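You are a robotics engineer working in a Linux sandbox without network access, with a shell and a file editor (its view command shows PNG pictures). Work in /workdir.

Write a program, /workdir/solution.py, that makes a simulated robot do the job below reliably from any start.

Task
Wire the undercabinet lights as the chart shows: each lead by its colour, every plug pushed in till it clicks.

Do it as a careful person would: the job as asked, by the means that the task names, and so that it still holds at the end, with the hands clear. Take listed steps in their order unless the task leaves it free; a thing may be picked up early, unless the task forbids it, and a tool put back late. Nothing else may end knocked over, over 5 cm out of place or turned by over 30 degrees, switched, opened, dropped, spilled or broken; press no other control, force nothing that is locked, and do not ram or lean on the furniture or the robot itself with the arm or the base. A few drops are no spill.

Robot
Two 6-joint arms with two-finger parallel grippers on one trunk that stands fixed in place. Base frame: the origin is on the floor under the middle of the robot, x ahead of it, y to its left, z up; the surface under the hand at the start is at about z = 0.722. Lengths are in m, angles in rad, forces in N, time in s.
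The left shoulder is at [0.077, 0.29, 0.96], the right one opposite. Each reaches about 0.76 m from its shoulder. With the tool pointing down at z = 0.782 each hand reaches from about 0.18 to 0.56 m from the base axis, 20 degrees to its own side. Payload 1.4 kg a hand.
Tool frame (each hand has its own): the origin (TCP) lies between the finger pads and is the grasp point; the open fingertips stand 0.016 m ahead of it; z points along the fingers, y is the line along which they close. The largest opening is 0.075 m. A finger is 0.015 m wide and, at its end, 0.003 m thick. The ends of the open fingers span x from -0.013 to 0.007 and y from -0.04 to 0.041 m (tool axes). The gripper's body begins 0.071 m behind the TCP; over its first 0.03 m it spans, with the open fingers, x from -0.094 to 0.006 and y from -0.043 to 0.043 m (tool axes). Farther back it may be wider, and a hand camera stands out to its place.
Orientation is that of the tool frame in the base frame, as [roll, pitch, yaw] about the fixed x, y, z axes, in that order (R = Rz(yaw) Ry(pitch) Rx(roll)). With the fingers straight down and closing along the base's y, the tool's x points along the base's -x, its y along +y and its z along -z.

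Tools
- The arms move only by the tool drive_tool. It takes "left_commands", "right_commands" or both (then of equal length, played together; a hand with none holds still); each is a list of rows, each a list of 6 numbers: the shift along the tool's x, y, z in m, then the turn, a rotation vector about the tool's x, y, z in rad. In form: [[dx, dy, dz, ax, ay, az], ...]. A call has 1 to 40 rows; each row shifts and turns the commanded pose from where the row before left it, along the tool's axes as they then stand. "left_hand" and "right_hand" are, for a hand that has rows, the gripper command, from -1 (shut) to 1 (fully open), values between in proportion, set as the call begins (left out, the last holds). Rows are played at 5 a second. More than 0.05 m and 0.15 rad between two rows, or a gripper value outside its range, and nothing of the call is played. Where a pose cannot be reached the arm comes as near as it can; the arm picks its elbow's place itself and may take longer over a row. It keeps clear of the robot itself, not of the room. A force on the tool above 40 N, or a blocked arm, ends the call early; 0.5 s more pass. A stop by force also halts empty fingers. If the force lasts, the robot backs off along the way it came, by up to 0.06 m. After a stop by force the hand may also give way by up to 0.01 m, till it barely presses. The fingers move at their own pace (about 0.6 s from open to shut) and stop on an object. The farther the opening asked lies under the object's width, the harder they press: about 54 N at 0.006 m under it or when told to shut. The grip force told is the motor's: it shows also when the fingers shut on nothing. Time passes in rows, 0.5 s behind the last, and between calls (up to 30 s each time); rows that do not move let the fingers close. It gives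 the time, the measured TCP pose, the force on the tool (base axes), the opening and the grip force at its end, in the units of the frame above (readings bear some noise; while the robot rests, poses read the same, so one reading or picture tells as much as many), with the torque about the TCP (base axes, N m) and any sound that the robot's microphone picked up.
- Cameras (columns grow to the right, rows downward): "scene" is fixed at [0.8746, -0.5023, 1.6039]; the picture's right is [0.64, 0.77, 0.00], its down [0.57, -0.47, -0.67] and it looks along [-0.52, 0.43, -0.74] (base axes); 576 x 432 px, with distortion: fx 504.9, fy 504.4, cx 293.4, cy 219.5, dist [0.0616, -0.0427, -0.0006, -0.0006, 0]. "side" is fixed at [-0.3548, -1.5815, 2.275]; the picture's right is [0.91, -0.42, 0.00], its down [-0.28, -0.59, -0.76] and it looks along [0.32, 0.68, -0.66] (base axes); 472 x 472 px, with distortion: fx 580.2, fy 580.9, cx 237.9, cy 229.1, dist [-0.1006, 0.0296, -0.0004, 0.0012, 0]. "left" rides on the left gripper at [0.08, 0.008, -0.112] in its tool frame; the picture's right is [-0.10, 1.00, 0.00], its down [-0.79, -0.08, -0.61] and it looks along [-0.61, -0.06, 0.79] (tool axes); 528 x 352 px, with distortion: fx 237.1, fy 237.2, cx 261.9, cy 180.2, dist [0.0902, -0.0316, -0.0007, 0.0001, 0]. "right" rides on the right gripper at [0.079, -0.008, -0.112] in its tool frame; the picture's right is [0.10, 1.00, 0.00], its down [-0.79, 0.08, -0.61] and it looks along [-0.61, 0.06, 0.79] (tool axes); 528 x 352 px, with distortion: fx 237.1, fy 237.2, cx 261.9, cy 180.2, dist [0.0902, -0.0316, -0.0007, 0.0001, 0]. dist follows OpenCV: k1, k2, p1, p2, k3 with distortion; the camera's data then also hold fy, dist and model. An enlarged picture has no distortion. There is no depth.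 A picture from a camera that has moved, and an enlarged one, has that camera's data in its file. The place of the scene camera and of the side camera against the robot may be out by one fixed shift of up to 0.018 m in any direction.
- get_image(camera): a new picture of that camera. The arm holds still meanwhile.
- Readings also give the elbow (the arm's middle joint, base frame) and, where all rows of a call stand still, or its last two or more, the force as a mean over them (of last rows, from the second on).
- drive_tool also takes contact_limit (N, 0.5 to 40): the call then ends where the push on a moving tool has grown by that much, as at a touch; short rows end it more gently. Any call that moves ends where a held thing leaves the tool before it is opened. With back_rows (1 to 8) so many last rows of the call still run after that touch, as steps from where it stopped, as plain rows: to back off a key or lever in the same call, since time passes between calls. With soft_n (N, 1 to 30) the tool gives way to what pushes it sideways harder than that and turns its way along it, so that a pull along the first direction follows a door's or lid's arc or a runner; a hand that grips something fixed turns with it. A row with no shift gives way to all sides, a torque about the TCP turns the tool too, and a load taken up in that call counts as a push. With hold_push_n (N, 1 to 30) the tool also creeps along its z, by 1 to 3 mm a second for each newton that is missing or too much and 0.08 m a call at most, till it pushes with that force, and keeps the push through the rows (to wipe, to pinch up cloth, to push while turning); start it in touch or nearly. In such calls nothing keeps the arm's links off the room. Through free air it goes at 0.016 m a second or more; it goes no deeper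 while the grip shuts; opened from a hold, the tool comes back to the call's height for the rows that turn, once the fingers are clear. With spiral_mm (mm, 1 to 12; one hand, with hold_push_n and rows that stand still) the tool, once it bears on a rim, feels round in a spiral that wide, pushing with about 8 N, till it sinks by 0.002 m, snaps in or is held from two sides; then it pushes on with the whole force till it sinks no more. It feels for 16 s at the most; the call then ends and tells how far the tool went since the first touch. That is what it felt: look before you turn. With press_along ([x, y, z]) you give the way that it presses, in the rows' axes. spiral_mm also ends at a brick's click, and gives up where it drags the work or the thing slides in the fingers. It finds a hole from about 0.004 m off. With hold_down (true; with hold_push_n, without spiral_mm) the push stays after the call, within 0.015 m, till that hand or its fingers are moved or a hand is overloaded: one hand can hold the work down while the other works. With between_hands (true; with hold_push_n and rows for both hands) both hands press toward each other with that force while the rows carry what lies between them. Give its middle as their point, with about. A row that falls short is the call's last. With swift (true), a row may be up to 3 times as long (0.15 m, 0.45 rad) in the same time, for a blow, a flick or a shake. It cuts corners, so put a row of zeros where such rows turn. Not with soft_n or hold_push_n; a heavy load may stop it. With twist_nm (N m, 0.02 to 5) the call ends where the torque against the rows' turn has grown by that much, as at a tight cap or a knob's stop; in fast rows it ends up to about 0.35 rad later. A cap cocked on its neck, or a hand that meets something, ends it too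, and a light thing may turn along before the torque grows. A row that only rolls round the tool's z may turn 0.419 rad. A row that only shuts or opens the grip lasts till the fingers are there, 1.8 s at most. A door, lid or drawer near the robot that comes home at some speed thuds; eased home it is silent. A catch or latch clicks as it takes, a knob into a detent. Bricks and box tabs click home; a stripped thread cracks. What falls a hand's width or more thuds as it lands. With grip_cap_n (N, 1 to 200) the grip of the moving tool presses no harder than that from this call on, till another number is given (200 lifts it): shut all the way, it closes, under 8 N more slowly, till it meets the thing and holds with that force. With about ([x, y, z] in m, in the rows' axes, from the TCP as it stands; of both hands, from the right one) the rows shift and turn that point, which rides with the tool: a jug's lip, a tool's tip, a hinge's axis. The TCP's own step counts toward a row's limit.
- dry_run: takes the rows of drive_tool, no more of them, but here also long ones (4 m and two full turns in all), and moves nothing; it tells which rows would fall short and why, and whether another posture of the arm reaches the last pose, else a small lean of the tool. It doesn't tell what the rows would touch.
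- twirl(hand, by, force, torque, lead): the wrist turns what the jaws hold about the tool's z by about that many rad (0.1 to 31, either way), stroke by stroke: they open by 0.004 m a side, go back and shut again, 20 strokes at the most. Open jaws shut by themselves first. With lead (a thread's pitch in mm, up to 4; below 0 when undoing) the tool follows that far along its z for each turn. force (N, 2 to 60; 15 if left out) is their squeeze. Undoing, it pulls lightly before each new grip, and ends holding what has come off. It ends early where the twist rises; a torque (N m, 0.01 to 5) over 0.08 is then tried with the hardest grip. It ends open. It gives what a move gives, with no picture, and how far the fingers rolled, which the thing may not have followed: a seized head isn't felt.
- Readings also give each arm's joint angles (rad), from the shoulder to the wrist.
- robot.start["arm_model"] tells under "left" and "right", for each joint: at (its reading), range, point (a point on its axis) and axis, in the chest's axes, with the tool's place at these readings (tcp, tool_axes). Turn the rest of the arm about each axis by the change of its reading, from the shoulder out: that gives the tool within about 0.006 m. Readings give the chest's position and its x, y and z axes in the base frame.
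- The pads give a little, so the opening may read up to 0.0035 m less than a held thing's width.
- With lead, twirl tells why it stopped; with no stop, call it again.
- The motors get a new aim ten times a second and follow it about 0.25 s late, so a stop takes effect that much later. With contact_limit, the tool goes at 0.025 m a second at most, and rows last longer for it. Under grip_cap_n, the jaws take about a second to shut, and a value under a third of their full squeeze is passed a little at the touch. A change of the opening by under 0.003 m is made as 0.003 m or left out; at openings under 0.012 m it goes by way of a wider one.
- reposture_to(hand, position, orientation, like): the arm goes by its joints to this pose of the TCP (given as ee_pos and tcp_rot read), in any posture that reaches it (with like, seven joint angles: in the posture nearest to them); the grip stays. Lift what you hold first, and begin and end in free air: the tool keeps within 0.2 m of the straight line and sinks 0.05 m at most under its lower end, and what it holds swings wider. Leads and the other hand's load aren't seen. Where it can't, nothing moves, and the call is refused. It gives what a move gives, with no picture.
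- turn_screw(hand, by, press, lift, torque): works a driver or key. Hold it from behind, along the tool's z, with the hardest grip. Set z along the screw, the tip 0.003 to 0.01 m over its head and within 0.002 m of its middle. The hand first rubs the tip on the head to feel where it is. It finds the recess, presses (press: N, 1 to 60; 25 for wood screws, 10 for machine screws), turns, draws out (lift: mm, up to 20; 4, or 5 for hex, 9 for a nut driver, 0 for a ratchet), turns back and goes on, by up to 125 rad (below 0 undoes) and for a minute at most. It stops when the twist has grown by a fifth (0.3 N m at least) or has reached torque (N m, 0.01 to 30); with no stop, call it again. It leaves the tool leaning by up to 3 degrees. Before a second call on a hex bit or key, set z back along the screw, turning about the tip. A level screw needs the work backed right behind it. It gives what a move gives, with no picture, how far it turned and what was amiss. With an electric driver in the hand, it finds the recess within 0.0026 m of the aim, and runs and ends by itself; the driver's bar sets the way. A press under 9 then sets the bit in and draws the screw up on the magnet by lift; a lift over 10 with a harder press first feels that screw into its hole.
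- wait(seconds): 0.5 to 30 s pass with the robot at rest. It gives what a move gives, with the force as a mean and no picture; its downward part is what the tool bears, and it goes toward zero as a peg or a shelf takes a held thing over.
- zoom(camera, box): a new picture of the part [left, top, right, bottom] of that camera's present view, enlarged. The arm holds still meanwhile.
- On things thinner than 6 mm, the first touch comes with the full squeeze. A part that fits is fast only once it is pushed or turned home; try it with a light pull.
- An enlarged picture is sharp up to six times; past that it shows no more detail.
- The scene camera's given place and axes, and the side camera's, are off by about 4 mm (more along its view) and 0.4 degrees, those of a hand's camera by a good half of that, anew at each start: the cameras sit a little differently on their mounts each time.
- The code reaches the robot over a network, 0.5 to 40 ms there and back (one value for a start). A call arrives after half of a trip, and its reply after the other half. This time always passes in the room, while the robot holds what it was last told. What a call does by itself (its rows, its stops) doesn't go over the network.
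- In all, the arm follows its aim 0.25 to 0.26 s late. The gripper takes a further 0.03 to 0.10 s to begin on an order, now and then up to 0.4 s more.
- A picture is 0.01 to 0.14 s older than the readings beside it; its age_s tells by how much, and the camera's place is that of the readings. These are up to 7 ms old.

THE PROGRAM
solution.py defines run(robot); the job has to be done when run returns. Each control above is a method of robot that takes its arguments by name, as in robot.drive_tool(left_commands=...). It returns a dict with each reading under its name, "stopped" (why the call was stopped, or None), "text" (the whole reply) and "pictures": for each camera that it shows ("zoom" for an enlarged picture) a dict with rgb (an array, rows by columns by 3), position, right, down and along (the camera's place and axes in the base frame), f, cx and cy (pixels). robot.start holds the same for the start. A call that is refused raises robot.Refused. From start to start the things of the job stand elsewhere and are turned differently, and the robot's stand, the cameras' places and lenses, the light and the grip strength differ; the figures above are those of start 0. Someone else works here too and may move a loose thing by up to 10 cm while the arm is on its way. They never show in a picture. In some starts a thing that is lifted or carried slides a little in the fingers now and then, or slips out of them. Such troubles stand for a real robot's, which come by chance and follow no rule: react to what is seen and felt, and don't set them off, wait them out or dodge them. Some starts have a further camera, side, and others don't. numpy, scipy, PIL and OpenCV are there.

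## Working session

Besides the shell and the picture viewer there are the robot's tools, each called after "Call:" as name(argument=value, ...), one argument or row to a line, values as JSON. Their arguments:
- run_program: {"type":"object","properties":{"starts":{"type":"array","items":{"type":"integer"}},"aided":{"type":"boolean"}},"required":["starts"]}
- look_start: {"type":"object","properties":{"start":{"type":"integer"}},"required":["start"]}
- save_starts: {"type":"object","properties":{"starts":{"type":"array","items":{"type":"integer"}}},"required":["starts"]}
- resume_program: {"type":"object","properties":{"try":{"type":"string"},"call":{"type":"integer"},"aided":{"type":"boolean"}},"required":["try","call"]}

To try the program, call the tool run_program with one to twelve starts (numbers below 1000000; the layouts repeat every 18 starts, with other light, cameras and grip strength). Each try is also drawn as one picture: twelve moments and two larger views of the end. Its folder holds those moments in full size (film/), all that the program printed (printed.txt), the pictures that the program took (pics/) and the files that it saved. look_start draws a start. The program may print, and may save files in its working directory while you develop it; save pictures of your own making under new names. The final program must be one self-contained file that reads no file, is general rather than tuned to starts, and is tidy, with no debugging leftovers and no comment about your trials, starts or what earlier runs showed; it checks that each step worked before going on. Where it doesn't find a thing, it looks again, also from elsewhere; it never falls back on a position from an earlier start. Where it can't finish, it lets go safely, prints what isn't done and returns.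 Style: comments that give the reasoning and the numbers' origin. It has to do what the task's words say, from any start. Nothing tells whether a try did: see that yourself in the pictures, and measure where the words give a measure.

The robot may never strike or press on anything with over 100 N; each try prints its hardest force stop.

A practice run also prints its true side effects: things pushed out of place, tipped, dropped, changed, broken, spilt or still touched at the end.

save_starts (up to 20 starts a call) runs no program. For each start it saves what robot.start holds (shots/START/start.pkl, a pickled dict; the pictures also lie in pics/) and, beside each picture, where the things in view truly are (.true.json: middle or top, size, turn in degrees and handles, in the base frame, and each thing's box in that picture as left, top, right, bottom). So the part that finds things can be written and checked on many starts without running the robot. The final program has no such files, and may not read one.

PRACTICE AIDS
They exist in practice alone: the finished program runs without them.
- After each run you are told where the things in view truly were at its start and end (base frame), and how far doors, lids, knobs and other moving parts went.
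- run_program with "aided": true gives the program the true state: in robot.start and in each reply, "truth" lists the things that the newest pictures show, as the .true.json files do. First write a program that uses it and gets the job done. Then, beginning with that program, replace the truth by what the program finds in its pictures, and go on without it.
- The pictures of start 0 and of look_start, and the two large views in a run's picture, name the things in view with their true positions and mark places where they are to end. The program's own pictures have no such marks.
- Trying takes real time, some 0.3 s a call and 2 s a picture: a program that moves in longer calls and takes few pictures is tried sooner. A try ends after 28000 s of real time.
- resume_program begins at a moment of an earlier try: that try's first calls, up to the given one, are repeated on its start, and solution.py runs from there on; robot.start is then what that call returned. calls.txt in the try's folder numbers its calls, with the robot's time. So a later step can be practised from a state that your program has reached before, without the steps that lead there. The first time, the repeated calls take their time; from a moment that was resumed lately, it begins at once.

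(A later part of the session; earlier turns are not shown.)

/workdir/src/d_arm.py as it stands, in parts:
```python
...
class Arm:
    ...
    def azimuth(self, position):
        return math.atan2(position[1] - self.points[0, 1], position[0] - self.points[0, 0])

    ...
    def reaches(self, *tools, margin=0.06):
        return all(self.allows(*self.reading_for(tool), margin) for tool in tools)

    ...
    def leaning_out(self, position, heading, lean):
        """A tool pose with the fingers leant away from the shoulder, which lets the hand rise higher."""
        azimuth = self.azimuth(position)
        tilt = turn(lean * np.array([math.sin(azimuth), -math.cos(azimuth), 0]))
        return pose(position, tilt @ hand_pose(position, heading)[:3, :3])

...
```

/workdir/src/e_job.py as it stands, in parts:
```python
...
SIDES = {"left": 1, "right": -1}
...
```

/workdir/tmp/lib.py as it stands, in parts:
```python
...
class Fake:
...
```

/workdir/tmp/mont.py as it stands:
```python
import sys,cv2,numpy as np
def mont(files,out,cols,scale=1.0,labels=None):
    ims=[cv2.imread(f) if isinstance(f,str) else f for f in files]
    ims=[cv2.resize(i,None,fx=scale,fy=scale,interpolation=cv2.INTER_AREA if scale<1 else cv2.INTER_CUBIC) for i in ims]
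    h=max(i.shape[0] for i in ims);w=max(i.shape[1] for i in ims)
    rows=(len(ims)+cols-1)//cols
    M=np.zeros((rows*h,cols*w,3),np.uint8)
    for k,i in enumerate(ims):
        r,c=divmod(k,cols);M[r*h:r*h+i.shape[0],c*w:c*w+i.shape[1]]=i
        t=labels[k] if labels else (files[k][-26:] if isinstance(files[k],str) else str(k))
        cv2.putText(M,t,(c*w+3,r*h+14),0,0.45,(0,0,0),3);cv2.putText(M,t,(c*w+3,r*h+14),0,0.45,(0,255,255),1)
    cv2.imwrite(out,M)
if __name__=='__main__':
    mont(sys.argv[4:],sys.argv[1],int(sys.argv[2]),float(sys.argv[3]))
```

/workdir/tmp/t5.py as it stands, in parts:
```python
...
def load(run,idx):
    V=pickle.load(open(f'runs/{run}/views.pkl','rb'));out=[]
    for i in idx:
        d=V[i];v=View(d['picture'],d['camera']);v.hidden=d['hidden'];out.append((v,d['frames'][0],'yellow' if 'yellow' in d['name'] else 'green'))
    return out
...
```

View /workdir/runs/017_start5/film.png

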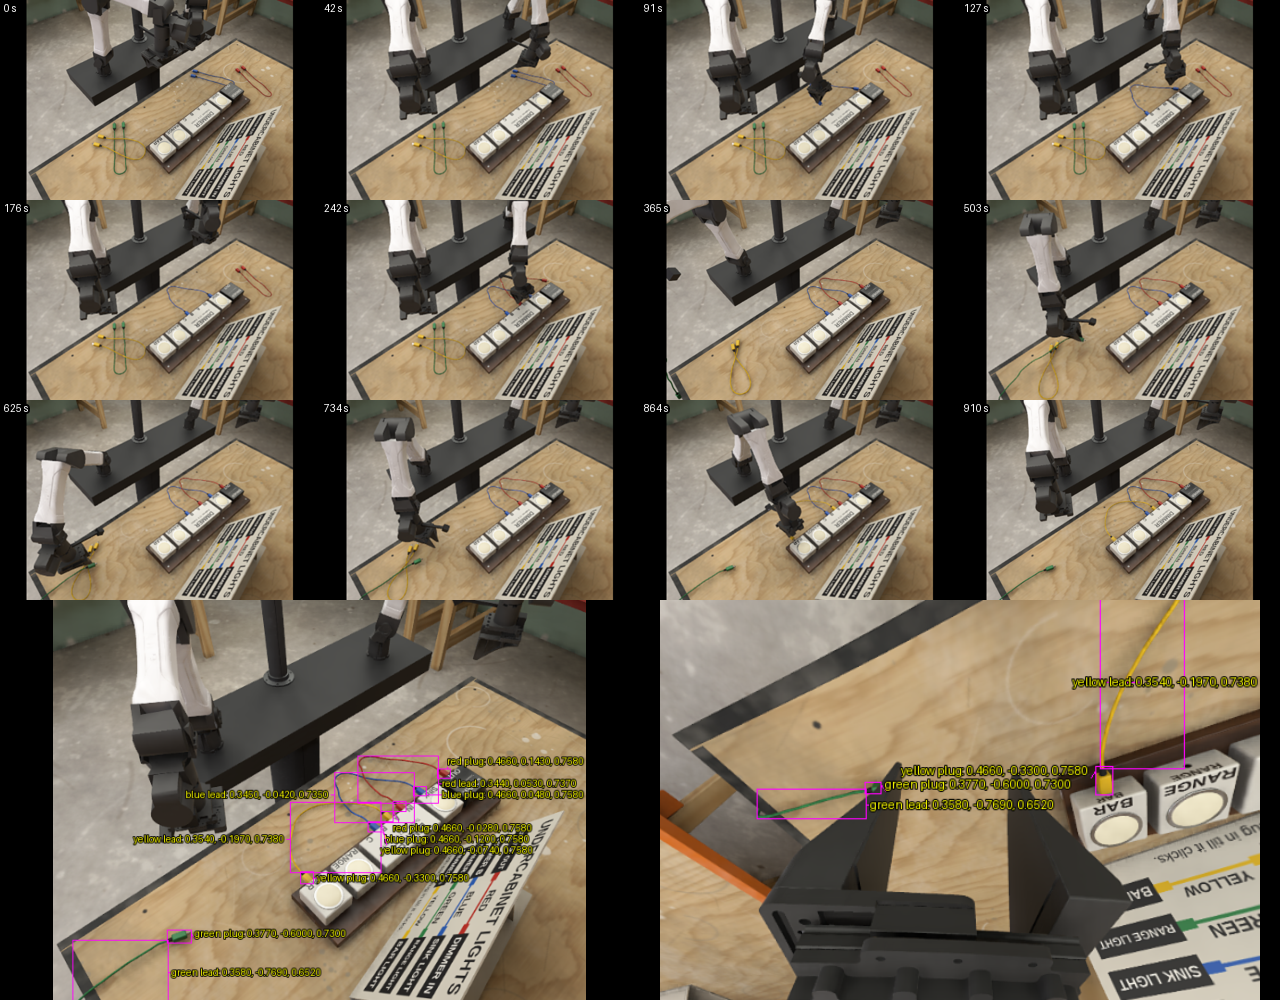

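```bash
cd /workdir && for s in 3 4 6; do r=runs/017_start$s; echo == $r; grep -v "^\[[0-9]*\] \(learn \|push\|spot\|gate2\|touch\|hole\|rub\|INSPECT\|edge roll\|inhand\)" $r/log.txt | cut -c1-170 | sed 's/truth.*//'; done
```

```text
== runs/017_start3
[0] board [434.8 100.2 722.    1.1   0.    0. ]
[5] mount [ 0.  -1.9  1.7  0.   0.   0. ]
[23] SURVEY blue [-71.6 235.5   7.6 149.7  -2.2   1.6] [-49.8 271.4   7.3 149.4  -1.3   0.8] 
[28] closed 0.013 [-0.9  0.4  0.1 -0.2  0.4  0.2] [-5.1 -1.   5.6] 0.022
[28] landing [-110.    40.     6.9  -98.6    0.     0. ] -1.0
[31] hang [-142.8  177.1  433.3   80.2    2.6  -42.2] [-139.  183.  428.  -10.   94.] [-94. 190.  22. -20.  25.]
[53] SURVEY blue [-104.9   39.8    9.9 -107.2   -5.4   17.8] [ -86.4  188.2   15.8 -135.5   37.4  -28.2] 
[55] no plug at [-104.9   39.8 -107.2]
[55] TROUBLE the blue plug doesn't lie as it was seen
[66] SURVEY blue [-105.1   37.    14.8 -101.4   35.6   13.2] [ -83.4  184.9   11.2 -152.2    7.1   54.3] 
[68] TROUBLE the blue plug doesn't lie as it was seen
[79] SURVEY blue [-105.    37.1   14.9 -101.2   36.2   13.8] [ -83.5  184.9   11.8 -151.8    9.5   51.2] 
[79] BY CORD [-105.    37.1   14.9 -101.2   36.2   13.8]
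[87] closed 0.0012 [-3.2 12.2  1.7  3.1  0.5  0.1] [ 3.1  2.3 30.1] 0.032
[87] landing [-110.    40.     6.9  -32.7    0.     0. ] -1.0
[100] SURVEY blue [-181.4   90.5   12.7  174.6   28.6   -0.2] [ -89.8  190.7   10.4 -138.7    3.4   53.5] 
[102] TROUBLE the blue plug doesn't lie as it was seen
[113] SURVEY blue [-181.4   90.6   12.8  174.5   28.8   -0.6] [ -92.1  189.6   16.2 -131.3   41.    58.3] 
[120] closed 0.0132 [-0.9  0.8 -0.3  0.2  0.4 -0.2] [-1.   0.4  1.8] 0.027
[120] landing [-110.    40.     6.9   24.6    0.     0. ] 1.0
[124] hang [-142.2  -99.4  435.3 -160.2  -11.9   40.8] [-137. -139.   19.   75.   41.] [-153. -100.  430.  110.   89.]
[146] SURVEY blue [-134.9 -147.    11.5  -77.2   21.2   -1.2] [-114.    42.2    7.     7.1   -0.2   -0.9] 
[154] closed 0.0132 [-0.4  0.2  0.4 -0.   0.  -0.3] [-1.2  1.7  5.2] 0.022
[171] DEPTH 0 [-19.7   0.   -0.9   0.3  -0.1  -0.5] [-6.7 -2.3  2.1] 
[181] SEATED DIMMER B [-14.   -0.   -0.9   0.4  -0.4  -0.5] [-2.  0.  2.] 
[193] SURVEY blue [-95.   38.3   7.6  19.6   2.4   1.9] 
[200] closed 0.013 [ 1.9  0.7 -0.2 -0.1 -0.6  0.2] [-1.2 -1.9  9.6] 0.032
[217] DEPTH 0 [-18.6  -0.6  -0.2  -0.1  -0.   -0.1] [-13.2  -0.    2. ] 
[224] SEATED SINK [-15.1  -0.4  -0.2  -0.1  -0.1  -0.4] [ 2.1 -0.3  1.9] 
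[237] SURVEY red [-146.3  438.5    8.   153.4   -4.2    1.3] [-127.3  476.     7.7  153.6   -2.3    2. ] 
[243] closed 0.0132 [-0.5  0.8  0.6  0.1  0.1  0.1] [0.1 1.2 1.5] 0.032
[243] landing [-110.   190.     6.9  -61.1    0.     0. ] -1.0
[246] hang [-139.1  326.3  436.5  119.3   -0.8  -42.7] [-132.  336.  428.   30.   78.] [-100.  398.   23.  161.   14.]
[259] SURVEY red [-105.   191.2   11.8  -22.1   21.3   -2.9] [-81.2 407.    7.6  15.7   1.6   2.8] 
[267] closed 0.0132 [-0.4  0.  -0.4 -0.   0.4  0.1] [-0.4  0.4  3. ] 0.022
[284] DEPTH 0 [-19.4   0.2  -1.2  -0.    0.1  -0.2] [-14.2   0.8   5.7] 
[293] SEATED DIMMER IN [-13.8   0.2  -1.1  -0.3  -0.4  -0.3] [-2.   0.1  5.4] 
[305] SURVEY red [-81.4 400.4   7.4  60.2  -0.2   4.1] 
[312] closed 0.0132 [ 0.6  2.4  0.6  0.3 -0.2  0. ] [-2.4 -2.8  1.7] 0.032
[329] DEPTH 0 [-19.9  -0.4  -0.3  -0.   -0.1  -0.1] [-15.4  -1.2   2.5] 
[337] SEATED DRIVER OUT [-15.2  -0.5  -0.2   0.1   0.2  -0.3] [2.  1.3 2.6] 
[347] mount [-2.2  1.9 -0.3  0.   0.   0. ]
[365] SURVEY green [-136.8 -267.9    7.4 -176.4   -1.8   -1.1] [-133.7 -309.6    7.4 -176.5   -1.8   -0.9] 
[370] closed 0.013 [-0.5  0.7  0.2 -0.  -0.  -0. ] [-2.3 -1.8  3.5] 0.032
[370] landing [-110.   -70.     6.9  115.7    0.     0. ] 1.0
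[373] hang [-140.2 -212.5  436.8  -68.5  -10.5   41.3] [ -53. -219.   20.   29.   33.] [-143. -204.  435. -159.   91.]
[386] SURVEY green [-107.8  -67.8    9.5   84.4    0.7   29.5] [ -43.4 -236.2    7.1   -8.3    0.5    1. ] 
[396] closed 0.013 [ 0.   0.8  0.4  0.3  0.4 -0.3] [-1.5 -2.6  6.1] 0.022
[413] DEPTH 0 [-20.7  -0.3   0.1  -0.5   0.3   0.5] [-12.6  -4.5   2.2] 
[421] SEATED DIMMER C [-15.8  -0.6   0.1  -0.2  -0.1   0.2] [2.4 3.5 1.8] 
[433] SURVEY green [ -43.  -236.3    7.1   -7.2    0.6    0.8] 
[442] closed 0.013 [ 1.4  0.2 -0.2 -0.1 -0.2 -0. ] [ 1.5 -0.4  4. ] 0.032
[459] DEPTH 0 [-22.9   0.1  -0.6  -0.2   0.1   0.4] [-12.5  -1.5   5.2] 
[465] DEPTH 0.0035 [-20.9   0.    0.1  -0.    0.2   0.5] [-11.6  -1.5   3.4] 
[475] SEATED RANGE [-15.5   0.1   0.2  -0.1  -0.    0.2] [-5.  -2.9  2.2] 
[491] SURVEY yellow [  -6.6 -387.7    7.7 -176.7    1.8    4. ] [  -4.8 -429.2    7.9 -175.6    2.8   -2.9] 
[497] closed 0.013 [-0.6 -1.2  0.5 -0.1  0.3  0.2] [-2.1  0.6  3.3] 0.032
[497] landing [-110.  -190.     6.9   93.9    0.     0. ] 1.0
[500] hang [-142.9 -327.3  435.4  -88.4   -8.7   41.7] [ -82. -326.   22.   26.   24.] [-146. -322.  431. -179.   90.]
[513] SURVEY yellow [-105.5 -183.6   11.1   52.    17.4    3.8] [ -53.9 -323.4    7.7    2.     0.6    6.1] 
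[519] closed 0.013 [-0.4  0.5 -1.   0.3  0.2 -0.4] [-0.5 -0.2  2.8] 0.022
[536] DEPTH 0 [-20.1  -0.1  -0.6  -0.4   0.1   0.2] [-15.  -10.4  -0.2] 
[545] SEATED DIMMER A [-14.7  -0.3  -1.    0.2  -0.2   0.5] [2.3 8.9 3.8] 
[557] SURVEY yellow [ -61.4 -305.7    7.4  -63.1   -1.6   -1.5] 
[562] closed 0.013 [-0.1 -0.3 -0.3 -0.2 -0.3 -0.1] [0.7 0.9 3.3] 0.032
[579] DEPTH 0 [-20.8   0.4  -0.1  -0.5   0.    0.2] [-13.6  -0.7   4.4] 
[587] SEATED BAR [-15.2   0.3  -0.   -0.4   0.4   0.2] [0.3 2.4 2.9] 
[618] END [] [618]
== runs/017_start4
[0] board [539.9 100.5 722.    0.4   0.    0. ]
[5] mount [-4.5  2.   2.   0.   0.   0. ]
[26] SURVEY blue [-180.2  309.2    7.1 -144.9   -0.4    1.2] [-205.4  344.2    7.2 -144.9   -1.2    0.3] 
[31] closed 0.013 [ 0.4 -0.5  0.2  0.1 -0.2  0.2] [4.9 2.5 2.8] 0.032
[31] landing [-110.    40.     6.9  -81.2    0.     0. ] -1.0
[34] hang [-141.1  182.   436.1  103.4  -11.5  -40.9] [-140.  185.  432.   13.   91.] [-127.  276.   23.  179.    9.]
[47] SURVEY blue [-106.5   41.2    9.2  -95.6   -8.7   -2.8] [-136.   278.3    7.2   74.5    1.3    0.6] 
[54] closed 0.0132 [-0.   0.3 -1.3 -0.2  0.5  0.6] [-5.8  0.3  3.6] 0.032
[71] DEPTH 0 [-19.   -0.1  -0.9   0.2   0.5  -0.5] [-14.9   2.6   2.2] 
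[79] SEATED DIMMER B [-13.9  -0.1  -0.8   0.4   0.3  -0.6] [-5.5  1.4  3.1] 
[91] SURVEY blue [-119.9  261.8    7.2   67.1    1.1    0.7] 
[97] closed 0.0132 [ 1.4  0.1 -1.2 -0.  -0.3 -0.1] [1.2 0.2 0.5] 0.032
[114] DEPTH 0 [-23.2   0.3  -1.1   0.1  -0.   -0.1] [-8.4 -0.1  0.8] 
[120] DEPTH 0.0035 [-20.8   0.2  -0.1   0.2   0.2  -0.2] [-17.6  -0.3   2.7] 
[126] STOPPED stops so far: 1 / stopped in row 3 (left hand): the arm was blocked; the commanded pose is now the measured one
[127] SEATED SINK [-15.6   0.    0.2   0.1   1.1  -0.1] [-3.8 -0.1  0.6] stops so far: 1 / stopped in row 3 (left hand): the arm was blocked; the commanded pose is now th
[140] SURVEY red [ -52.9  475.8    7.8 -169.7    3.7   -0.1] [ -59.8  517.1    7.5 -170.3    2.1    1.6] 
[151] closed 0.0132 [-1.4 -0.7  0.6 -0.3  0.4  0.2] [1.8 1.3 2.3] 0.032
[151] landing [-110.   190.     6.9  -67.9    0.     0. ] -1.0
[154] hang [-141.5  328.9  435.5  111.9   -1.7  -41.6] [-140.  335.  429.   22.   99.] [-61. 329.  20. 171.  34.]
[167] SURVEY red [-106.7  186.8    9.7  -41.7   11.6   -2. ] [-53.  323.7   7.5  -8.5   1.1  -3.3] 
[175] closed 0.0132 [-0.3  0.3  0.2  0.   0.   0.2] [-4.2 -0.1  2.7] 0.022
[192] DEPTH 0 [-21.1   0.   -0.2   0.1   0.2  -0.4] [-12.2  -0.1   1.2] stops so far: 1
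[201] SEATED DIMMER IN [-15.6  -0.    0.2   0.3   0.6  -0.8] [-7.5  2.4 -0.7] stops so far: 1
[213] SURVEY red [-51.8 322.4   7.1  37.7  -0.9  -0.2] 
[220] closed 0.0132 [ 0.1 -0.3  0.   0.2 -0.1 -0.3] [-2.9 -0.6  3.6] 0.032
[237] DEPTH 0 [-20.9  -0.    0.1   0.2  -0.1  -0. ] [-11.1  -0.1   2.6] stops so far: 1
[246] SEATED DRIVER OUT [-15.7  -0.1   0.4   0.4   0.2   0.1] [3.5 1.3 1.6] stops so far: 1
[256] mount [ 0.5 -0.1 -1.8  0.   0.   0. ]
[274] SURVEY green [-191.5 -184.2    7.7 -143.    -3.    -0.7] [-165.8 -217.1    7.  -142.3   -0.    -0.8] 
[279] closed 0.013 [-0.2  0.4  0.   0.   0.   0.1] [1.4 1.3 3.9] 0.032
[279] landing [-110.  -100.     6.9  104.4    0.     0. ] 1.0
[282] hang [-143.9 -239.1  435.6  -78.2   -8.3   41.4] [-142. -276.   18.  -32.   44.] [-145. -234.  433. -168.   89.]
[295] SURVEY green [-108.6 -100.6    9.2  103.5   -1.3   21.5] [-133.  -266.1    7.4   -1.3    1.7    1.2] 
[302] closed 0.013 [ 0.8  0.2 -0.4  0.1  0.1 -0.3] [-6.6 -3.8  2.2] 0.022
[319] DEPTH 0 [-20.1   0.1  -0.   -0.6   0.1   0.4] [-16.4  -5.    3.8] stops so far: 1
[326] SEATED DIMMER C [-15.8  -0.    0.3  -0.5   0.3   0.4] [-10.   -5.9   0.6] stops so far: 1
[338] SURVEY green [-133.7 -264.     7.3   -6.6    1.3    1.1] 
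[347] closed 0.013 [ 0.8 -0.7 -0.7 -0.3  0.1 -0. ] [-3.5 -0.9  3.2] 0.032
[364] DEPTH 0 [-21.8   0.1   0.5  -0.3   0.    0.2] [-18.9  -5.3   2.1] stops so far: 1
[373] SEATED RANGE [-16.7   0.    0.6  -0.2   0.1   0.3] [-8.3 -3.6  2.5] stops so far: 1
[386] SURVEY yellow [-117.4 -374.4    7.4  167.5   -0.9    2.5] [-126.7 -415.     7.3  167.3   -0.6    2.6] 
[393] closed 0.0132 [ 2.  -0.3 -0.5  0.2 -0.2 -0.3] [-4.5  0.1  4.2] 0.032
[393] landing [-110.  -160.     6.9   98.3    0.     0. ] 1.0
[396] hang [-142.3 -297.   435.5  -84.    -6.4   41.6] [ -52. -320.   22.    8.   22.] [-143. -292.  432. -174.   88.]
[409] SURVEY yellow [-107.4 -152.9   10.7   59.7   16.     2.6] [ -41.5 -321.3    7.5  -11.    -1.     3.6] 
[417] closed 0.013 [ 0.4 -1.5 -0.3  0.1 -0.2 -0.5] [-0.1  0.9  3.2] 0.022
[434] DEPTH 0 [-19.3   0.3  -0.4  -0.3   0.4   0. ] [-1.7  7.9  4.5] stops so far: 1
[442] SEATED DIMMER A [-15.4   0.2  -0.3  -0.3   0.2   0.7] [2.  4.5 2.2] stops so far: 1
[454] SURVEY yellow [ -51.7 -299.2    7.3  -60.8   -1.1   -1.6] 
[459] closed 0.013 [ 0.5  0.6  1.  -0.3 -0.1  0.1] [1.5 1.2 3.4] 0.032
[476] DEPTH 0 [-20.    0.6   0.1  -0.3   0.    0.1] [-15.4  -2.7   0.4] stops so far: 1
[483] SEATED BAR [-15.4   0.5   0.2  -0.4   0.3   0.4] [2.  2.7 3.2] stops so far: 1
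[514] END [] [514]
== runs/017_start6
[0] board [535.1  88.  722.    1.3   0.    0. ]
[5] mount [-4.4 -3.2  1.8  0.   0.   0. ]
[23] SURVEY blue [-99.8 210.5   7.4 150.6  -1.5   1.8] [-79.  246.8   7.5 150.8  -1.5   2.4] 
[31] closed 0.0129 [ 3.7  6.1  0.9  1.7 -1.1  0. ] [-5.4 -1.1 22.8] 0.032
[31] landing [-110.    40.     6.9  -84.2    0.     0. ] -1.0
[34] hang [-144.8  192.8  426.8  101.5  -16.   -40.3] [-134.  207.  418.   11.   96.] [-118.  250.   14. -121.   60.]
[47] SURVEY blue [-107.8   38.4    7.2  -99.9    0.4   -2. ] [-113.7  214.8    7.3  -20.7    1.    -1.6] 
[54] closed 0.0132 [ 1.4 -0.2 -0.2 -0.2  0.1  0.3] [-2.5 -0.6  3.2] 0.032
[71] DEPTH 0 [-17.5   0.1  -0.4   0.2  -0.2  -0.1] [-11.6   1.3   5. ] 
[78] SEATED DIMMER B [-15.5   0.1  -0.2   0.4   0.2  -0.5] [-8.7  4.3  4.7] 
[90] SURVEY blue [-120.2  198.     7.3   -1.1    1.2   -1.2] 
[95] closed 0.0129 [ 0.3  1.2  0.1  0.2 -0.1  0. ] [-0.1  0.2  5.9] 0.032
[112] DEPTH 0 [-20.3  -0.3  -0.2   0.2   0.4  -0.2] [-16.1  -0.5   5.2] 
[119] SEATED SINK [-15.6  -0.3   0.    0.3   0.3  -0.3] [-1.6  0.1  1.8] 
[132] SURVEY red [-16.2 417.6   7.9 166.4   4.2   0.5] [ -6.2 458.3   7.7 166.3   3.    1.2] 
[142] closed 0.0129 [-0.   0.4  0.   0.2 -0.1  0.1] [ 8.7  5.7 -0.9] 0.032
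[142] landing [-110.   160.     6.9  -75.8    0.     0. ] -1.0
[145] hang [-145.   297.7  437.6  104.3   -1.4  -42.4] [-136.  319.  432.   14.   98.] [-68. 295.  21. 162.  32.]
[158] SURVEY red [-107.   161.7    9.7  -46.2   11.2   -2. ] [-62.4 277.6   7.5 -33.7   0.9  -3.6] 
[164] closed 0.0129 [-0.8 -0.3 -0.5 -0.3  0.   0.3] [2.  0.6 3.7] 0.022
[181] DEPTH 0 [-20.9   0.1   0.1  -0.1  -0.1  -0.1] [-15.1   2.6   2.3] 
[188] SEATED DIMMER IN [-16.    0.3  -0.1   0.2  -0.1  -0.3] [ 2.  -2.1  5.7] 
[200] SURVEY red [-53.8 277.9   7.2  24.3  -0.5  -1.6] 
[208] closed 0.0132 [0.6 0.5 1.  0.1 0.3 0. ] [-4.8 -1.1  2.8] 0.032
[225] DEPTH 0 [-20.4   0.1  -0.1   0.1  -0.6  -0.2] [-14.8   0.5   2.1] 
[232] SEATED DRIVER OUT [-16.    0.2   0.1   0.5   0.1  -0.5] [2.3 0.4 4.2] 
[242] mount [-2.5  1.1  1.3  0.   0.   0. ]
[260] SURVEY green [-110.3 -287.1    7.3 -179.3   -1.1   -1.4] [-109.3 -329.7    7.4 -178.4   -1.2    1.8] 
[265] closed 0.0132 [-1.1  0.8 -0.7  0.   0.1 -0. ] [ 1.1 -0.4  2.4] 0.032
[265] landing [-110.  -130.     6.9   99.3    0.     0. ] 1.0
[268] hang [-141.8 -269.4  434.7  -83.4   -7.2   41.6] [-103. -267.   22.   50.   25.] [-143. -251.  431. -173.   88.]
[281] SURVEY green [-106.6 -117.7   11.8   46.3   22.8    0.6] [ -78.4 -301.2    7.1  -22.4   -0.5    0.9] 
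[287] closed 0.0125 [ 1.1  0.8  0.7  0.2 -0.3  0.2] [0.9 0.5 4.7] 0.022
[304] DEPTH 0 [-20.2   0.1  -0.5  -0.4  -0.4   0.2] [-6.8  0.8  2.4] 
[311] SEATED DIMMER C [-16.3  -0.1  -0.   -0.2   0.4   0.4] [-9.9 -5.9  3.8] 
[323] SURVEY green [ -65.3 -295.3    7.5  -37.9   -2.2   -0.5] 
[330] closed 0.0129 [ 0.6  0.5 -0.6  0.1  0.1  0.2] [0.2 0.7 4.4] 0.032
[347] DEPTH 0 [-20.9   0.1  -0.4  -0.3  -0.5   0.3] [-17.3  -6.6   2.2] 
[355] SEATED RANGE [-15.8  -0.3  -0.1  -0.6  -0.    0.3] [3.8 4.  4. ] 
[368] SURVEY yellow [-124.5 -438.7    7.5  175.4   -1.4    2.6] [-127.9 -480.4    7.3  175.2   -0.5   -2.6] 
[377] closed 0.0129 [-0.1 -0.3  0.  -0.   0.  -0.3] [-6.2  1.9  2.8] 0.032
[377] landing [-110.  -220.     6.9   88.7    0.     0. ] 1.0
[380] hang [-143.9 -357.8  436.2  -92.4   -3.9   41.9] [ -67. -364.   22.   18.   23.] [-149. -341.  431.  178.   88.]
[393] SURVEY yellow [-107.8 -213.3   11.3   50.5   18.3    4. ] [ -51.8 -377.3    7.5  -11.7   -1.    -3.2] 
[398] closed 0.0129 [ 1.3  0.8 -0.6  0.  -0.1  0.1] [-3.7 -2.   1.4] 0.022
[415] DEPTH 0 [-24.8  -1.1  -6.1   0.    0.6   0.1] [-9.9 -1.9 -2.1] 
[421] DEPTH 0.0035 [-23.4   0.1  -0.7  -0.1   0.8   0.4] [-10.6  -3.3   4.5] 
[427] DEPTH 0.005 [-20.8   0.4  -0.7   0.3   0.5   0.4] [-7.8  0.6  3.6] 
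[436] SEATED DIMMER A [-15.7   0.1  -0.7   0.    0.1   0.5] [2.8 2.  2.7] 
[450] closed 0.0129 [ 0.9  0.2 -0.5 -0.2  0.1 -0.1] [5.  4.4 4.2] 0.027
[461] STOPPED stops so far: 1, the hardest at 40 N / stopped in row 3 (right hand): the force on the tool passed its limit at 40 N (the readings are from after the stop);
[473] SURVEY yellow [ -69.9 -313.7    7.3  -67.9   -0.8   -1.9] 
[481] closed 0.0129 [ 0.9  0.8 -0.7  0.  -0.1  0.4] [-5.3 -2.1  2.4] 0.032
[498] DEPTH 0 [-21.1   0.3   0.5  -0.1  -0.2   0.1] [-18.4  -3.    2.2] stops so far: 1, the hardest at 40 N
[506] SEATED BAR [-16.5   0.5   0.6   0.1   0.7   0.3] [0.6 2.2 6.4] stops so far: 1, the hardest at 40 N
[532] closed 0.0132 [ 0.4 -1.3 -0.4 -0.3  0.1  0. ] [2.7 3.2 1.8] 0.027
[565] END [] [565]
```

```bash
cd /workdir && ls runs/017_start3 | head -70 | tr '\n' ' '; grep "spot\|no plug" runs/017_start3/log.txt | head -30; cd runs/017_start3; python3 ../../tmp/mont.py /workdir/tmp/m.jpg 3 0.55 $(ls v0[3-6]*_spot.jpg v0[3-6]*_gone.jpg v0[3-4]*survey.jpg | sort | head -12)
```

```text
calls.txt film film.png log.txt pics printed.txt s031_hang.jpg s056_trouble.jpg s069_trouble.jpg s103_trouble.jpg s124_hang.jpg s246_hang.jpg s373_hang.jpg s500_hang.jpg s619_end.jpg solution.py v018_survey.jpg v018_survey.pkl v019_spot.jpg v019_spot.pkl v020_spot.jpg v020_spot.pkl v023_survey.jpg v023_survey.pkl v025_spot.jpg v025_spot.pkl v039_survey.jpg v039_survey.pkl v040_spot.jpg v040_spot.pkl v043_survey.jpg v043_survey.pkl v046_survey.jpg v046_survey.pkl v049_survey.jpg v049_survey.pkl v052_survey.jpg v052_survey.pkl v053_spot.jpg v053_spot.pkl v055_gone.jpg v055_gone.pkl v061_survey.jpg v061_survey.pkl v062_spot.jpg v062_spot.pkl v063_spot.jpg v063_spot.pkl v066_survey.jpg v066_survey.pkl v068_spot.jpg v068_spot.pkl v074_survey.jpg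 v074_survey.pkl v075_spot.jpg v075_spot.pkl v076_spot.jpg v076_spot.pkl v079_survey.jpg v079_survey.pkl v081_cord.jpg v081_cord.pkl v095_survey.jpg v095_survey.pkl v096_spot.jpg v096_spot.pkl v097_spot.jpg v097_spot.pkl v100_survey.jpg v100_survey.pkl [19] spot blue [-48. 270. 150.] [-49.8 271.4   7.3 149.4  -1.3   0.8] 126 0.93
[20] spot blue [-70. 234. 150.] [-71.6 235.5   7.6 149.7  -2.2   1.6] 127 0.92
[25] spot blue [-49.8 271.4 149.4] [-48.5 270.7   7.  149.   -0.4  -0.2] 127 0.93
[40] spot blue [ -82.   190.  -142.5] [ -86.4  188.2   15.8 -135.5   37.4  -28.2] 117 0.91
[53] spot blue [-104.   38. -105.] [-104.9   39.8    9.9 -107.2   -5.4   17.8] 104 0.74
[55] no plug at [-104.9   39.8 -107.2]
[62] spot blue [ -82.   186.  -157.5] [ -83.4  184.9   11.2 -152.2    7.1   54.3] 100 0.74
[63] spot blue [-106.    30.  -127.5] [-105.1   37.    14.8 -101.4   35.6   13.2] 128 0.88
[68] spot blue [ -83.4  184.9 -152.2] [ -84.4  185.    16.7 -145.8   45.5   45.5] 126 0.98
[75] spot blue [ -82.   186.  -157.5] [ -83.5  184.9   11.8 -151.8    9.5   51.2] 93 0.69
[76] spot blue [-106.    30.  -127.5] [-105.    37.1   14.9 -101.2   36.2   13.8] 125 0.86
[96] spot blue [ -88.   192.  -142.5] [ -89.8  190.7   10.4 -138.7    3.4   53.5] 106 0.79
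[97] spot blue [-182.    90.   172.5] [-181.4   90.5   12.7  174.6   28.6   -0.2] 129 0.93
[102] spot blue [ -89.8  190.7 -138.7] [ -91.2  190.2   16.2 -131.    40.2   56.8] 125 0.98
[109] spot blue [ -90.   190.  -142.5] [ -92.1  189.6   16.2 -131.3   41.    58.3] 126 0.98
[110] spot blue [-182.    90.   172.5] [-181.4   90.6   12.8  174.5   28.8   -0.6] 127 0.92
[115] spot blue [ -92.1  189.6 -131.3] [ -91.4  191.8   16.2 -131.3   39.4  -34.2] 119 0.89
[133] spot blue [-114.    42.     7.5] [-114.    42.2    7.     7.1   -0.2   -0.9] 125 0.94
[146] spot blue [-132. -152.  -75.] [-134.9 -147.    11.5  -77.2   21.2   -1.2] 136 0.93
[148] spot blue [-134.9 -147.   -77.2] [-133.8 -152.1   11.5  -76.5   20.5    1.7] 145 0.97
[190] spot blue [-94.  38.  15.] [-95.   38.3   7.6  19.6   2.4   1.9] 122 0.94
[195] spot blue [-95.   38.3  19.6] [-94.6  37.1   7.   20.4  -0.5   0.5] 147 0.98
[236] spot red [-146.  438.  150.] [-146.3  438.5    8.   153.4   -4.2    1.3] 99 0.7
[237] spot red [-126.  476.  150.] [-127.3  476.     7.7  153.6   -2.3    2. ] 108 0.77
[239] spot red [-127.3  476.   153.6] [-128.9  475.8    9.3  153.   -10.3    0.4] 106 0.76
[255] spot red [-100.  190.  -30.] [-105.   191.2   11.8  -22.1   21.3   -2.9] 107 0.74
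[259] spot red [-82. 406.  15.] [-81.2 407.    7.6  15.7   1.6   2.8] 112 0.84
[261] spot red [-105.   191.2  -22.1] [-104.4  190.1   11.6  -21.4   21.6    0.7] 114 0.76
[305] spot red [-82. 400.  60.] [-81.4 400.4   7.4  60.2  -0.2   4.1] 88 0.69
[307] spot red [-81.4 400.4  60.2] [-83.2 402.    7.2  60.3  -0.8   1.5] 113 0.75
```

View /workdir/tmp/m.jpg

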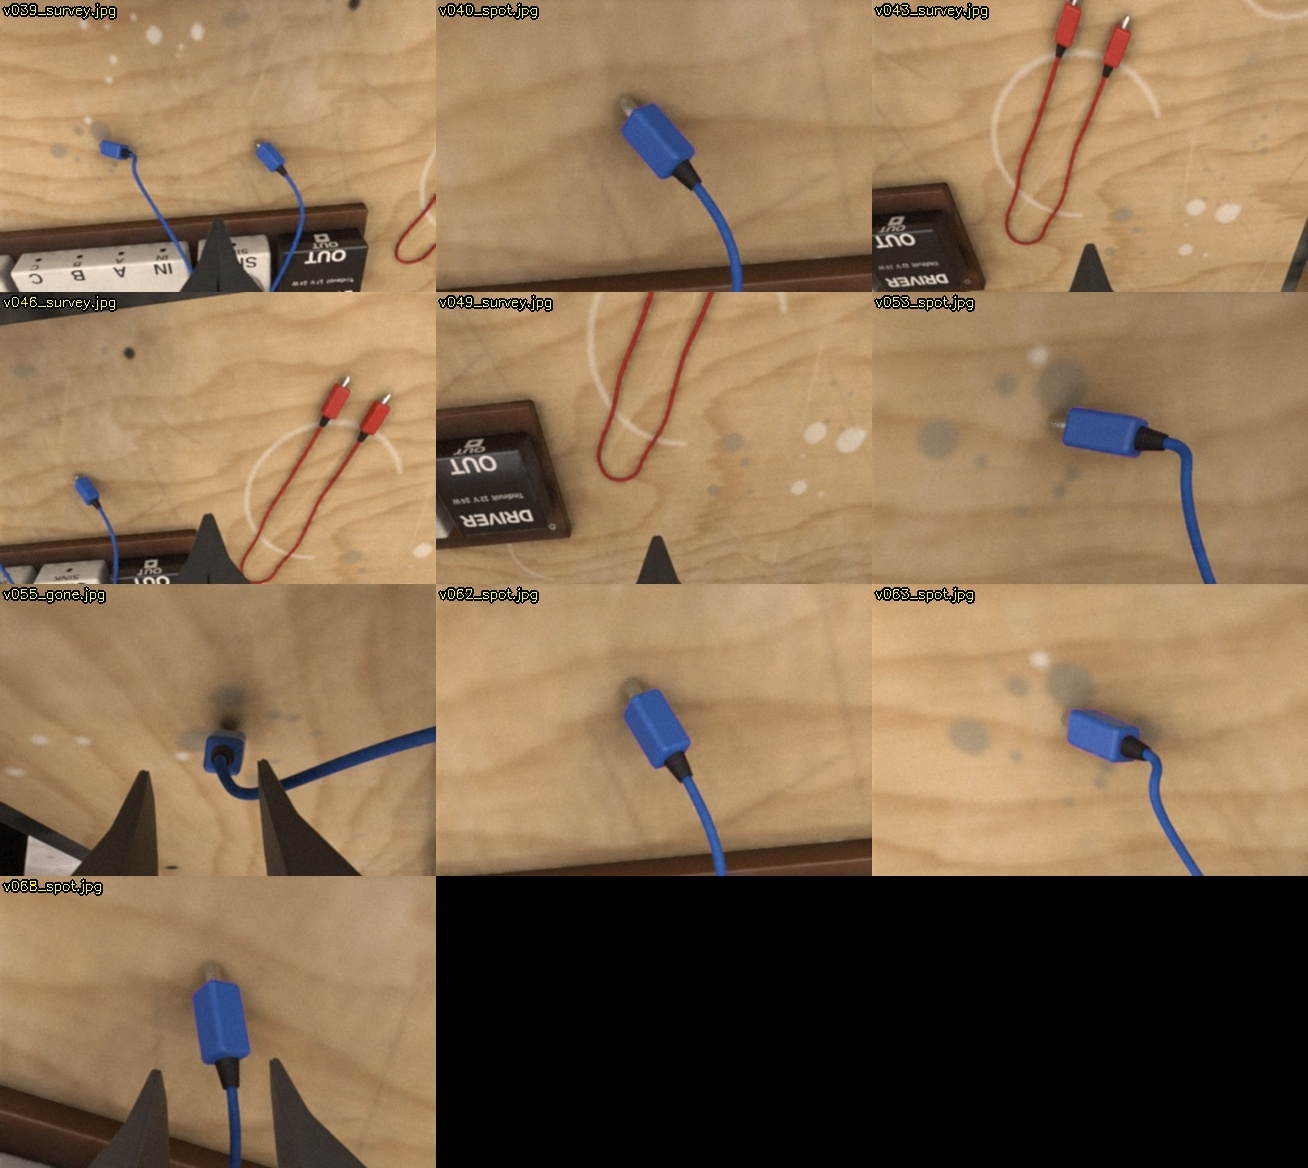

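```bash
cd /workdir && sed -n 24,33p runs/017_start6/calls.txt | cut -c1-260; grep "^\[2[3-9]\]\|^\[3[01]\]" runs/017_start6/log.txt | cut -c1-200; echo; grep "^\[4[3-7][0-9]\]" runs/017_start6/log.txt | cut -c1-150; grep "^\[41[0-9]\]\|^\[40[0-9]\]" runs/017_start6/log.txt | cut -c1-150; cd runs/017_start6;  python3 ../../tmp/mont.py /workdir/tmp/m.jpg 2 0.8 v025_spot.jpg s034_hang.jpg v4[0-4]*_held.jpg v44*_check.jpg
cd /workdir; cat > tmp/t20.py <<'EOF'
exec(open('tmp/lib.py').read())
exec(open('src/e_job.py').read())
boards=pickle.load(open('tmp/boards18.pkl','rb'))
for n in (0,3,4,17):
  for side in SIDES:
    arm=Arm(Fake(n),side,boards[n])
    for y in (0.18,0.33):
        out=[]
        for lean in (0.6,0.75,0.9,1.05,1.2):
            best=0
            for z in np.arange(0.40,0.62,0.01):
                top=np.array([-0.13,SIDES[side]*y,z]); az=arm.azimuth(top)
                if all(arm.reaches(arm.leaning_out(top,az+d,lean),margin=0.02) for d in (-1.8,0,1.8)): best=z
            out.append(round(best,2))
        print(n,side,y,out)
print(arm.limits)
EOF
python3 tmp/t20.py
```

```text
24 40.6 s drive_tool
25 40.6 s zoom
26 42.2 s drive_tool
27 43.6 s drive_tool
28 44.5 s drive_tool
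29 45.4 s drive_tool
30 46.3 s drive_tool
31 47.8 s drive_tool
32 56.5 s drive_tool
33 61.8 s drive_tool
[23] SURVEY blue [-99.8 210.5   7.4 150.6  -1.5   1.8] [-79.  246.8   7.5 150.8  -1.5   2.4] truth [ -78.  264.    7. -120.   90.] [-100.  227.    7. -120.   90.]
[25] spot blue [-79.  246.8 150.8] [-78.4 247.1   6.9 150.2   0.2  -0.3] 139 0.98
[25] edge roll -0.01 -0.0
[31] closed 0.0129 [ 3.7  6.1  0.9  1.7 -1.1  0. ] [-5.4 -1.1 22.8] 0.032
[31] landing [-110.    40.     6.9  -84.2    0.     0. ] -1.0

[430] push 14 [-8.6 -1.4  1.6  0.5 -0.4 -0.6] [-19.8  -6.5   2.4] heard: snap
[431] push 16 [-7.1 -2.   1.7 -0.1 -0.1 -0.3] [-16.7   1.2   4.2] 
[432] push 18 [-5.6 -1.7  1.8 -0.3  0.  -0.4] [-33.  -11.4   5. ] 
[433] push 11 [-10.7  -0.9   0.9   0.4  -0.4  -0. ] [0.4 7.5 3.8] 
[434] push 4 [-13.2   0.4   0.   -0.   -0.    0.1] [-15.5 -11.2   3.1] 
[435] push 0 [-15.3   0.4  -0.3   0.1   0.1   0.3] [2.8 2.  2.7] 
[436] learn 208 0.54 8.1 [-0.4 -0.4 -0.3 -0.   0.   0.2]
[436] SEATED DIMMER A [-15.7   0.1  -0.7   0.    0.1   0.5] [2.8 2.  2.7] 
[440] learn 317 0.59 3.4 [-0.2 -0.3 -1.7 -0.3  0.1  0.1]
[441] INSPECT DIMMER A [-0.4  0.5  0.1 20.1 -2.4 -0.1] 0.68 hole 0.0 truth [ -82. -298.    7.   22.   90.] [-18.  38.  35.  90.  92.]
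[443] learn 286 0.58 3.1 [ 1.6 -2.4 -0.7 -0.2 -0.  -0.2]
[450] closed 0.0129 [ 0.9  0.2 -0.5 -0.2  0.1 -0.1] [5.  4.4 4.2] 0.027
[451] push 2 [-11.3  -1.4  -0.2  -0.1  -0.2  -0.3] [5.1 4.6 4.7] 
[452] push 4 [-9.9 -1.5  0.3 -0.4 -0.  -0.1] [-14.9  -9.8   1.8] 
[453] push 6 [-9.  -2.1  0.8 -0.4 -0.1 -0.3] [-11.9  -6.3   1.9] 
[454] push 8 [-8.5 -2.4  0.9 -0.5 -0.1 -0.4] [-4.1  3.2  4. ] 
[455] push 10 [-7.2 -2.4  1.  -0.6 -0.  -0.5] [-22.8 -12.4   1.6] 
[456] push 12 [-6.5 -2.7  1.3 -0.7 -0.1 -0.6] [-23.9 -11.2   2.7] 
[457] push 14 [-5.2 -3.4  1.7 -0.7 -0.2 -0.7] [-11.2   2.8   2.5] 
[458] push 16 [-4.3 -3.4  1.7 -0.7 -0.2 -0.8] [-26.   -7.6   4.8] 
[459] push 18 [-3.1 -4.1  2.5 -0.8 -0.1 -1. ] [-24.7  -3.4   2.3] 
[460] push 20 [-2.4 -4.2  2.1 -0.8 -0.1 -1. ] [-26.7  -4.    5.8] 
[461] STOPPED stops so far: 1, the hardest at 40 N / stopped in row 3 (right hand): the force on the tool passed its limit at 40 N (the readings are f
[461] push 22 [-8.8 -2.1  0.8 -1.1  1.  -0. ] [-12.   -7.4   0.7] stops so far: 1, the hardest at 40 N / stopped in row 3 (right hand): the force on t
[465] learn 325 0.6 3.2 [-0.2 -0.9 -1.3 -0.2  0.  -0. ]
[466] INSPECT DIMMER A [-0.2 -0.1  0.1 19.5 -0.7  1.1] 0.65 hole 0.0 truth [ -82. -298.    7.   22.   90.] [-18.  37.  36.  91.  90.]
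[468] learn 582 0.71 3.1 [ 0.   0.6  0.2  0.  -0.1  0.1]
[470] spot yellow [ -70.  -314.   -67.5] [ -69.9 -313.7    7.3  -67.9   -0.8   -1.9] 111 0.77
[472] learn 409 0.83 3.4 [ 0.4  0.1 -0.   0.   0.1 -0.1]
[473] SURVEY yellow [ -69.9 -313.7    7.3  -67.9   -0.8   -1.9] truth [ -82. -298.    7.   22.   90.] [-18.  37.  36.  91.  90.]
[475] spot yellow [ -69.9 -313.7  -67.9] [ -69.2 -315.9    7.2  -67.9   -0.7   -1.4] 123 0.82
[475] edge roll -0.03 -0.0
[404] learn 211 0.53 3.8 [ 0.4 -0.4  0.7 -0.1 -0.   0.1]
[405] inhand [-0.   0.5 -0.4 -0.3 -1.4 -0.6] 53 0.62 0.0129
[405] hole DIMMER A 0.3 [-0.   -0.    0.36] 0.625
[409] learn 212 0.55 2.7 [-0.2 -0.2  0.1 -0.1 -0.   0.1]
[409] gate2 [-29.1  -0.8   0.8  -0.1   0.2  -0.1] [-9.4 -8.2  1. ] 
[410] touch [-24.3   0.2  -2.    0.    0.8  -0.2] [1.8 3.2 2.6] 
[411] push 2 [-23.3  -1.6  -5.    0.1   0.5  -0.3] [ 6.9  7.8 -1.7] 
[412] push 4 [-22.7  -1.8  -4.7   0.1   0.3  -0.3] [ 6.3  8.1 -0.9] 
[413] push 6 [-21.8  -2.   -4.4   0.2   0.2  -0.4] [ 3.7  8.9 -1.2] 
[414] push 8 [-20.8  -2.   -3.5   0.2   0.1  -0.5] [-9.9 -1.9 -2.1] 
[415] learn 189 0.51 7.8 [-3.9  0.8 -2.5 -0.1  0.4  0.6]
[415] DEPTH 0 [-24.8  -1.1  -6.1   0.    0.6   0.1] [-9.9 -1.9 -2.1] 
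[416] push 6 [-21.6  -1.6  -3.7  -0.1   0.4  -0.4] [-17.3 -10.    0.5] 
[417] push 4 [-22.5  -1.7  -3.5  -0.1   0.4  -0.3] [2.6 6.8 0. ] 
[418] rub [-21.3  -0.    0.1   0.4   0.6  -0. ] [-14.8  -9.4   2.2] 
[419] push 6 [-20.   -1.    0.3   0.2   0.5  -0.1] [-4.2  3.9  2.9] 
0 left 0.18 [np.float64(0.45), np.float64(0.49), np.float64(0.53), np.float64(0.58), np.float64(0.61)]
0 left 0.33 [np.float64(0.44), np.float64(0.48), np.float64(0.53), np.float64(0.57), np.float64(0.61)]
0 right 0.18 [np.float64(0.45), np.float64(0.49), np.float64(0.53), np.float64(0.58), np.float64(0.61)]
0 right 0.33 [np.float64(0.45), np.float64(0.49), np.float64(0.53), np.float64(0.57), np.float64(0.61)]
3 left 0.18 [np.float64(0.45), np.float64(0.49), np.float64(0.53), np.float64(0.57), np.float64(0.61)]
3 left 0.33 [np.float64(0.45), np.float64(0.49), np.float64(0.53), np.float64(0.58), np.float64(0.61)]
3 right 0.18 [np.float64(0.45), np.float64(0.49), np.float64(0.53), np.float64(0.57), np.float64(0.61)]
3 right 0.33 [np.float64(0.45), np.float64(0.49), np.float64(0.53), np.float64(0.58), np.float64(0.61)]
4 left 0.18 [np.float64(0.45), np.float64(0.49), np.float64(0.53), np.float64(0.57), np.float64(0.61)]
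4 left 0.33 [np.float64(0.44), np.float64(0.49), np.float64(0.53), np.float64(0.56), np.float64(0.6)]
4 right 0.18 [np.float64(0.43), np.float64(0.47), np.float64(0.51), np.float64(0.55), np.float64(0.59)]
4 right 0.33 [np.float64(0.45), np.float64(0.49), np.float64(0.53), np.float64(0.57), np.float64(0.6)]
17 left 0.18 [np.float64(0.43), np.float64(0.47), np.float64(0.51), np.float64(0.55), np.float64(0.59)]
17 left 0.33 [np.float64(0.45), np.float64(0.49), np.float64(0.53), np.float64(0.57), np.float64(0.6)]
17 right 0.18 [np.float64(0.45), np.float64(0.49), np.float64(0.53), np.float64(0.57), np.float64(0.61)]
17 right 0.33 [np.float64(0.44), np.float64(0.48), np.float64(0.53), np.float64(0.56), np.float64(0.6)]
[[-2.5831  3.0194]
 [-1.5359  2.0595]
 [ 0.0349  3.0543]
 [-1.5359  1.5359]
 [ 0.0349  3.1067]
 [-2.0595  2.0595]]
```

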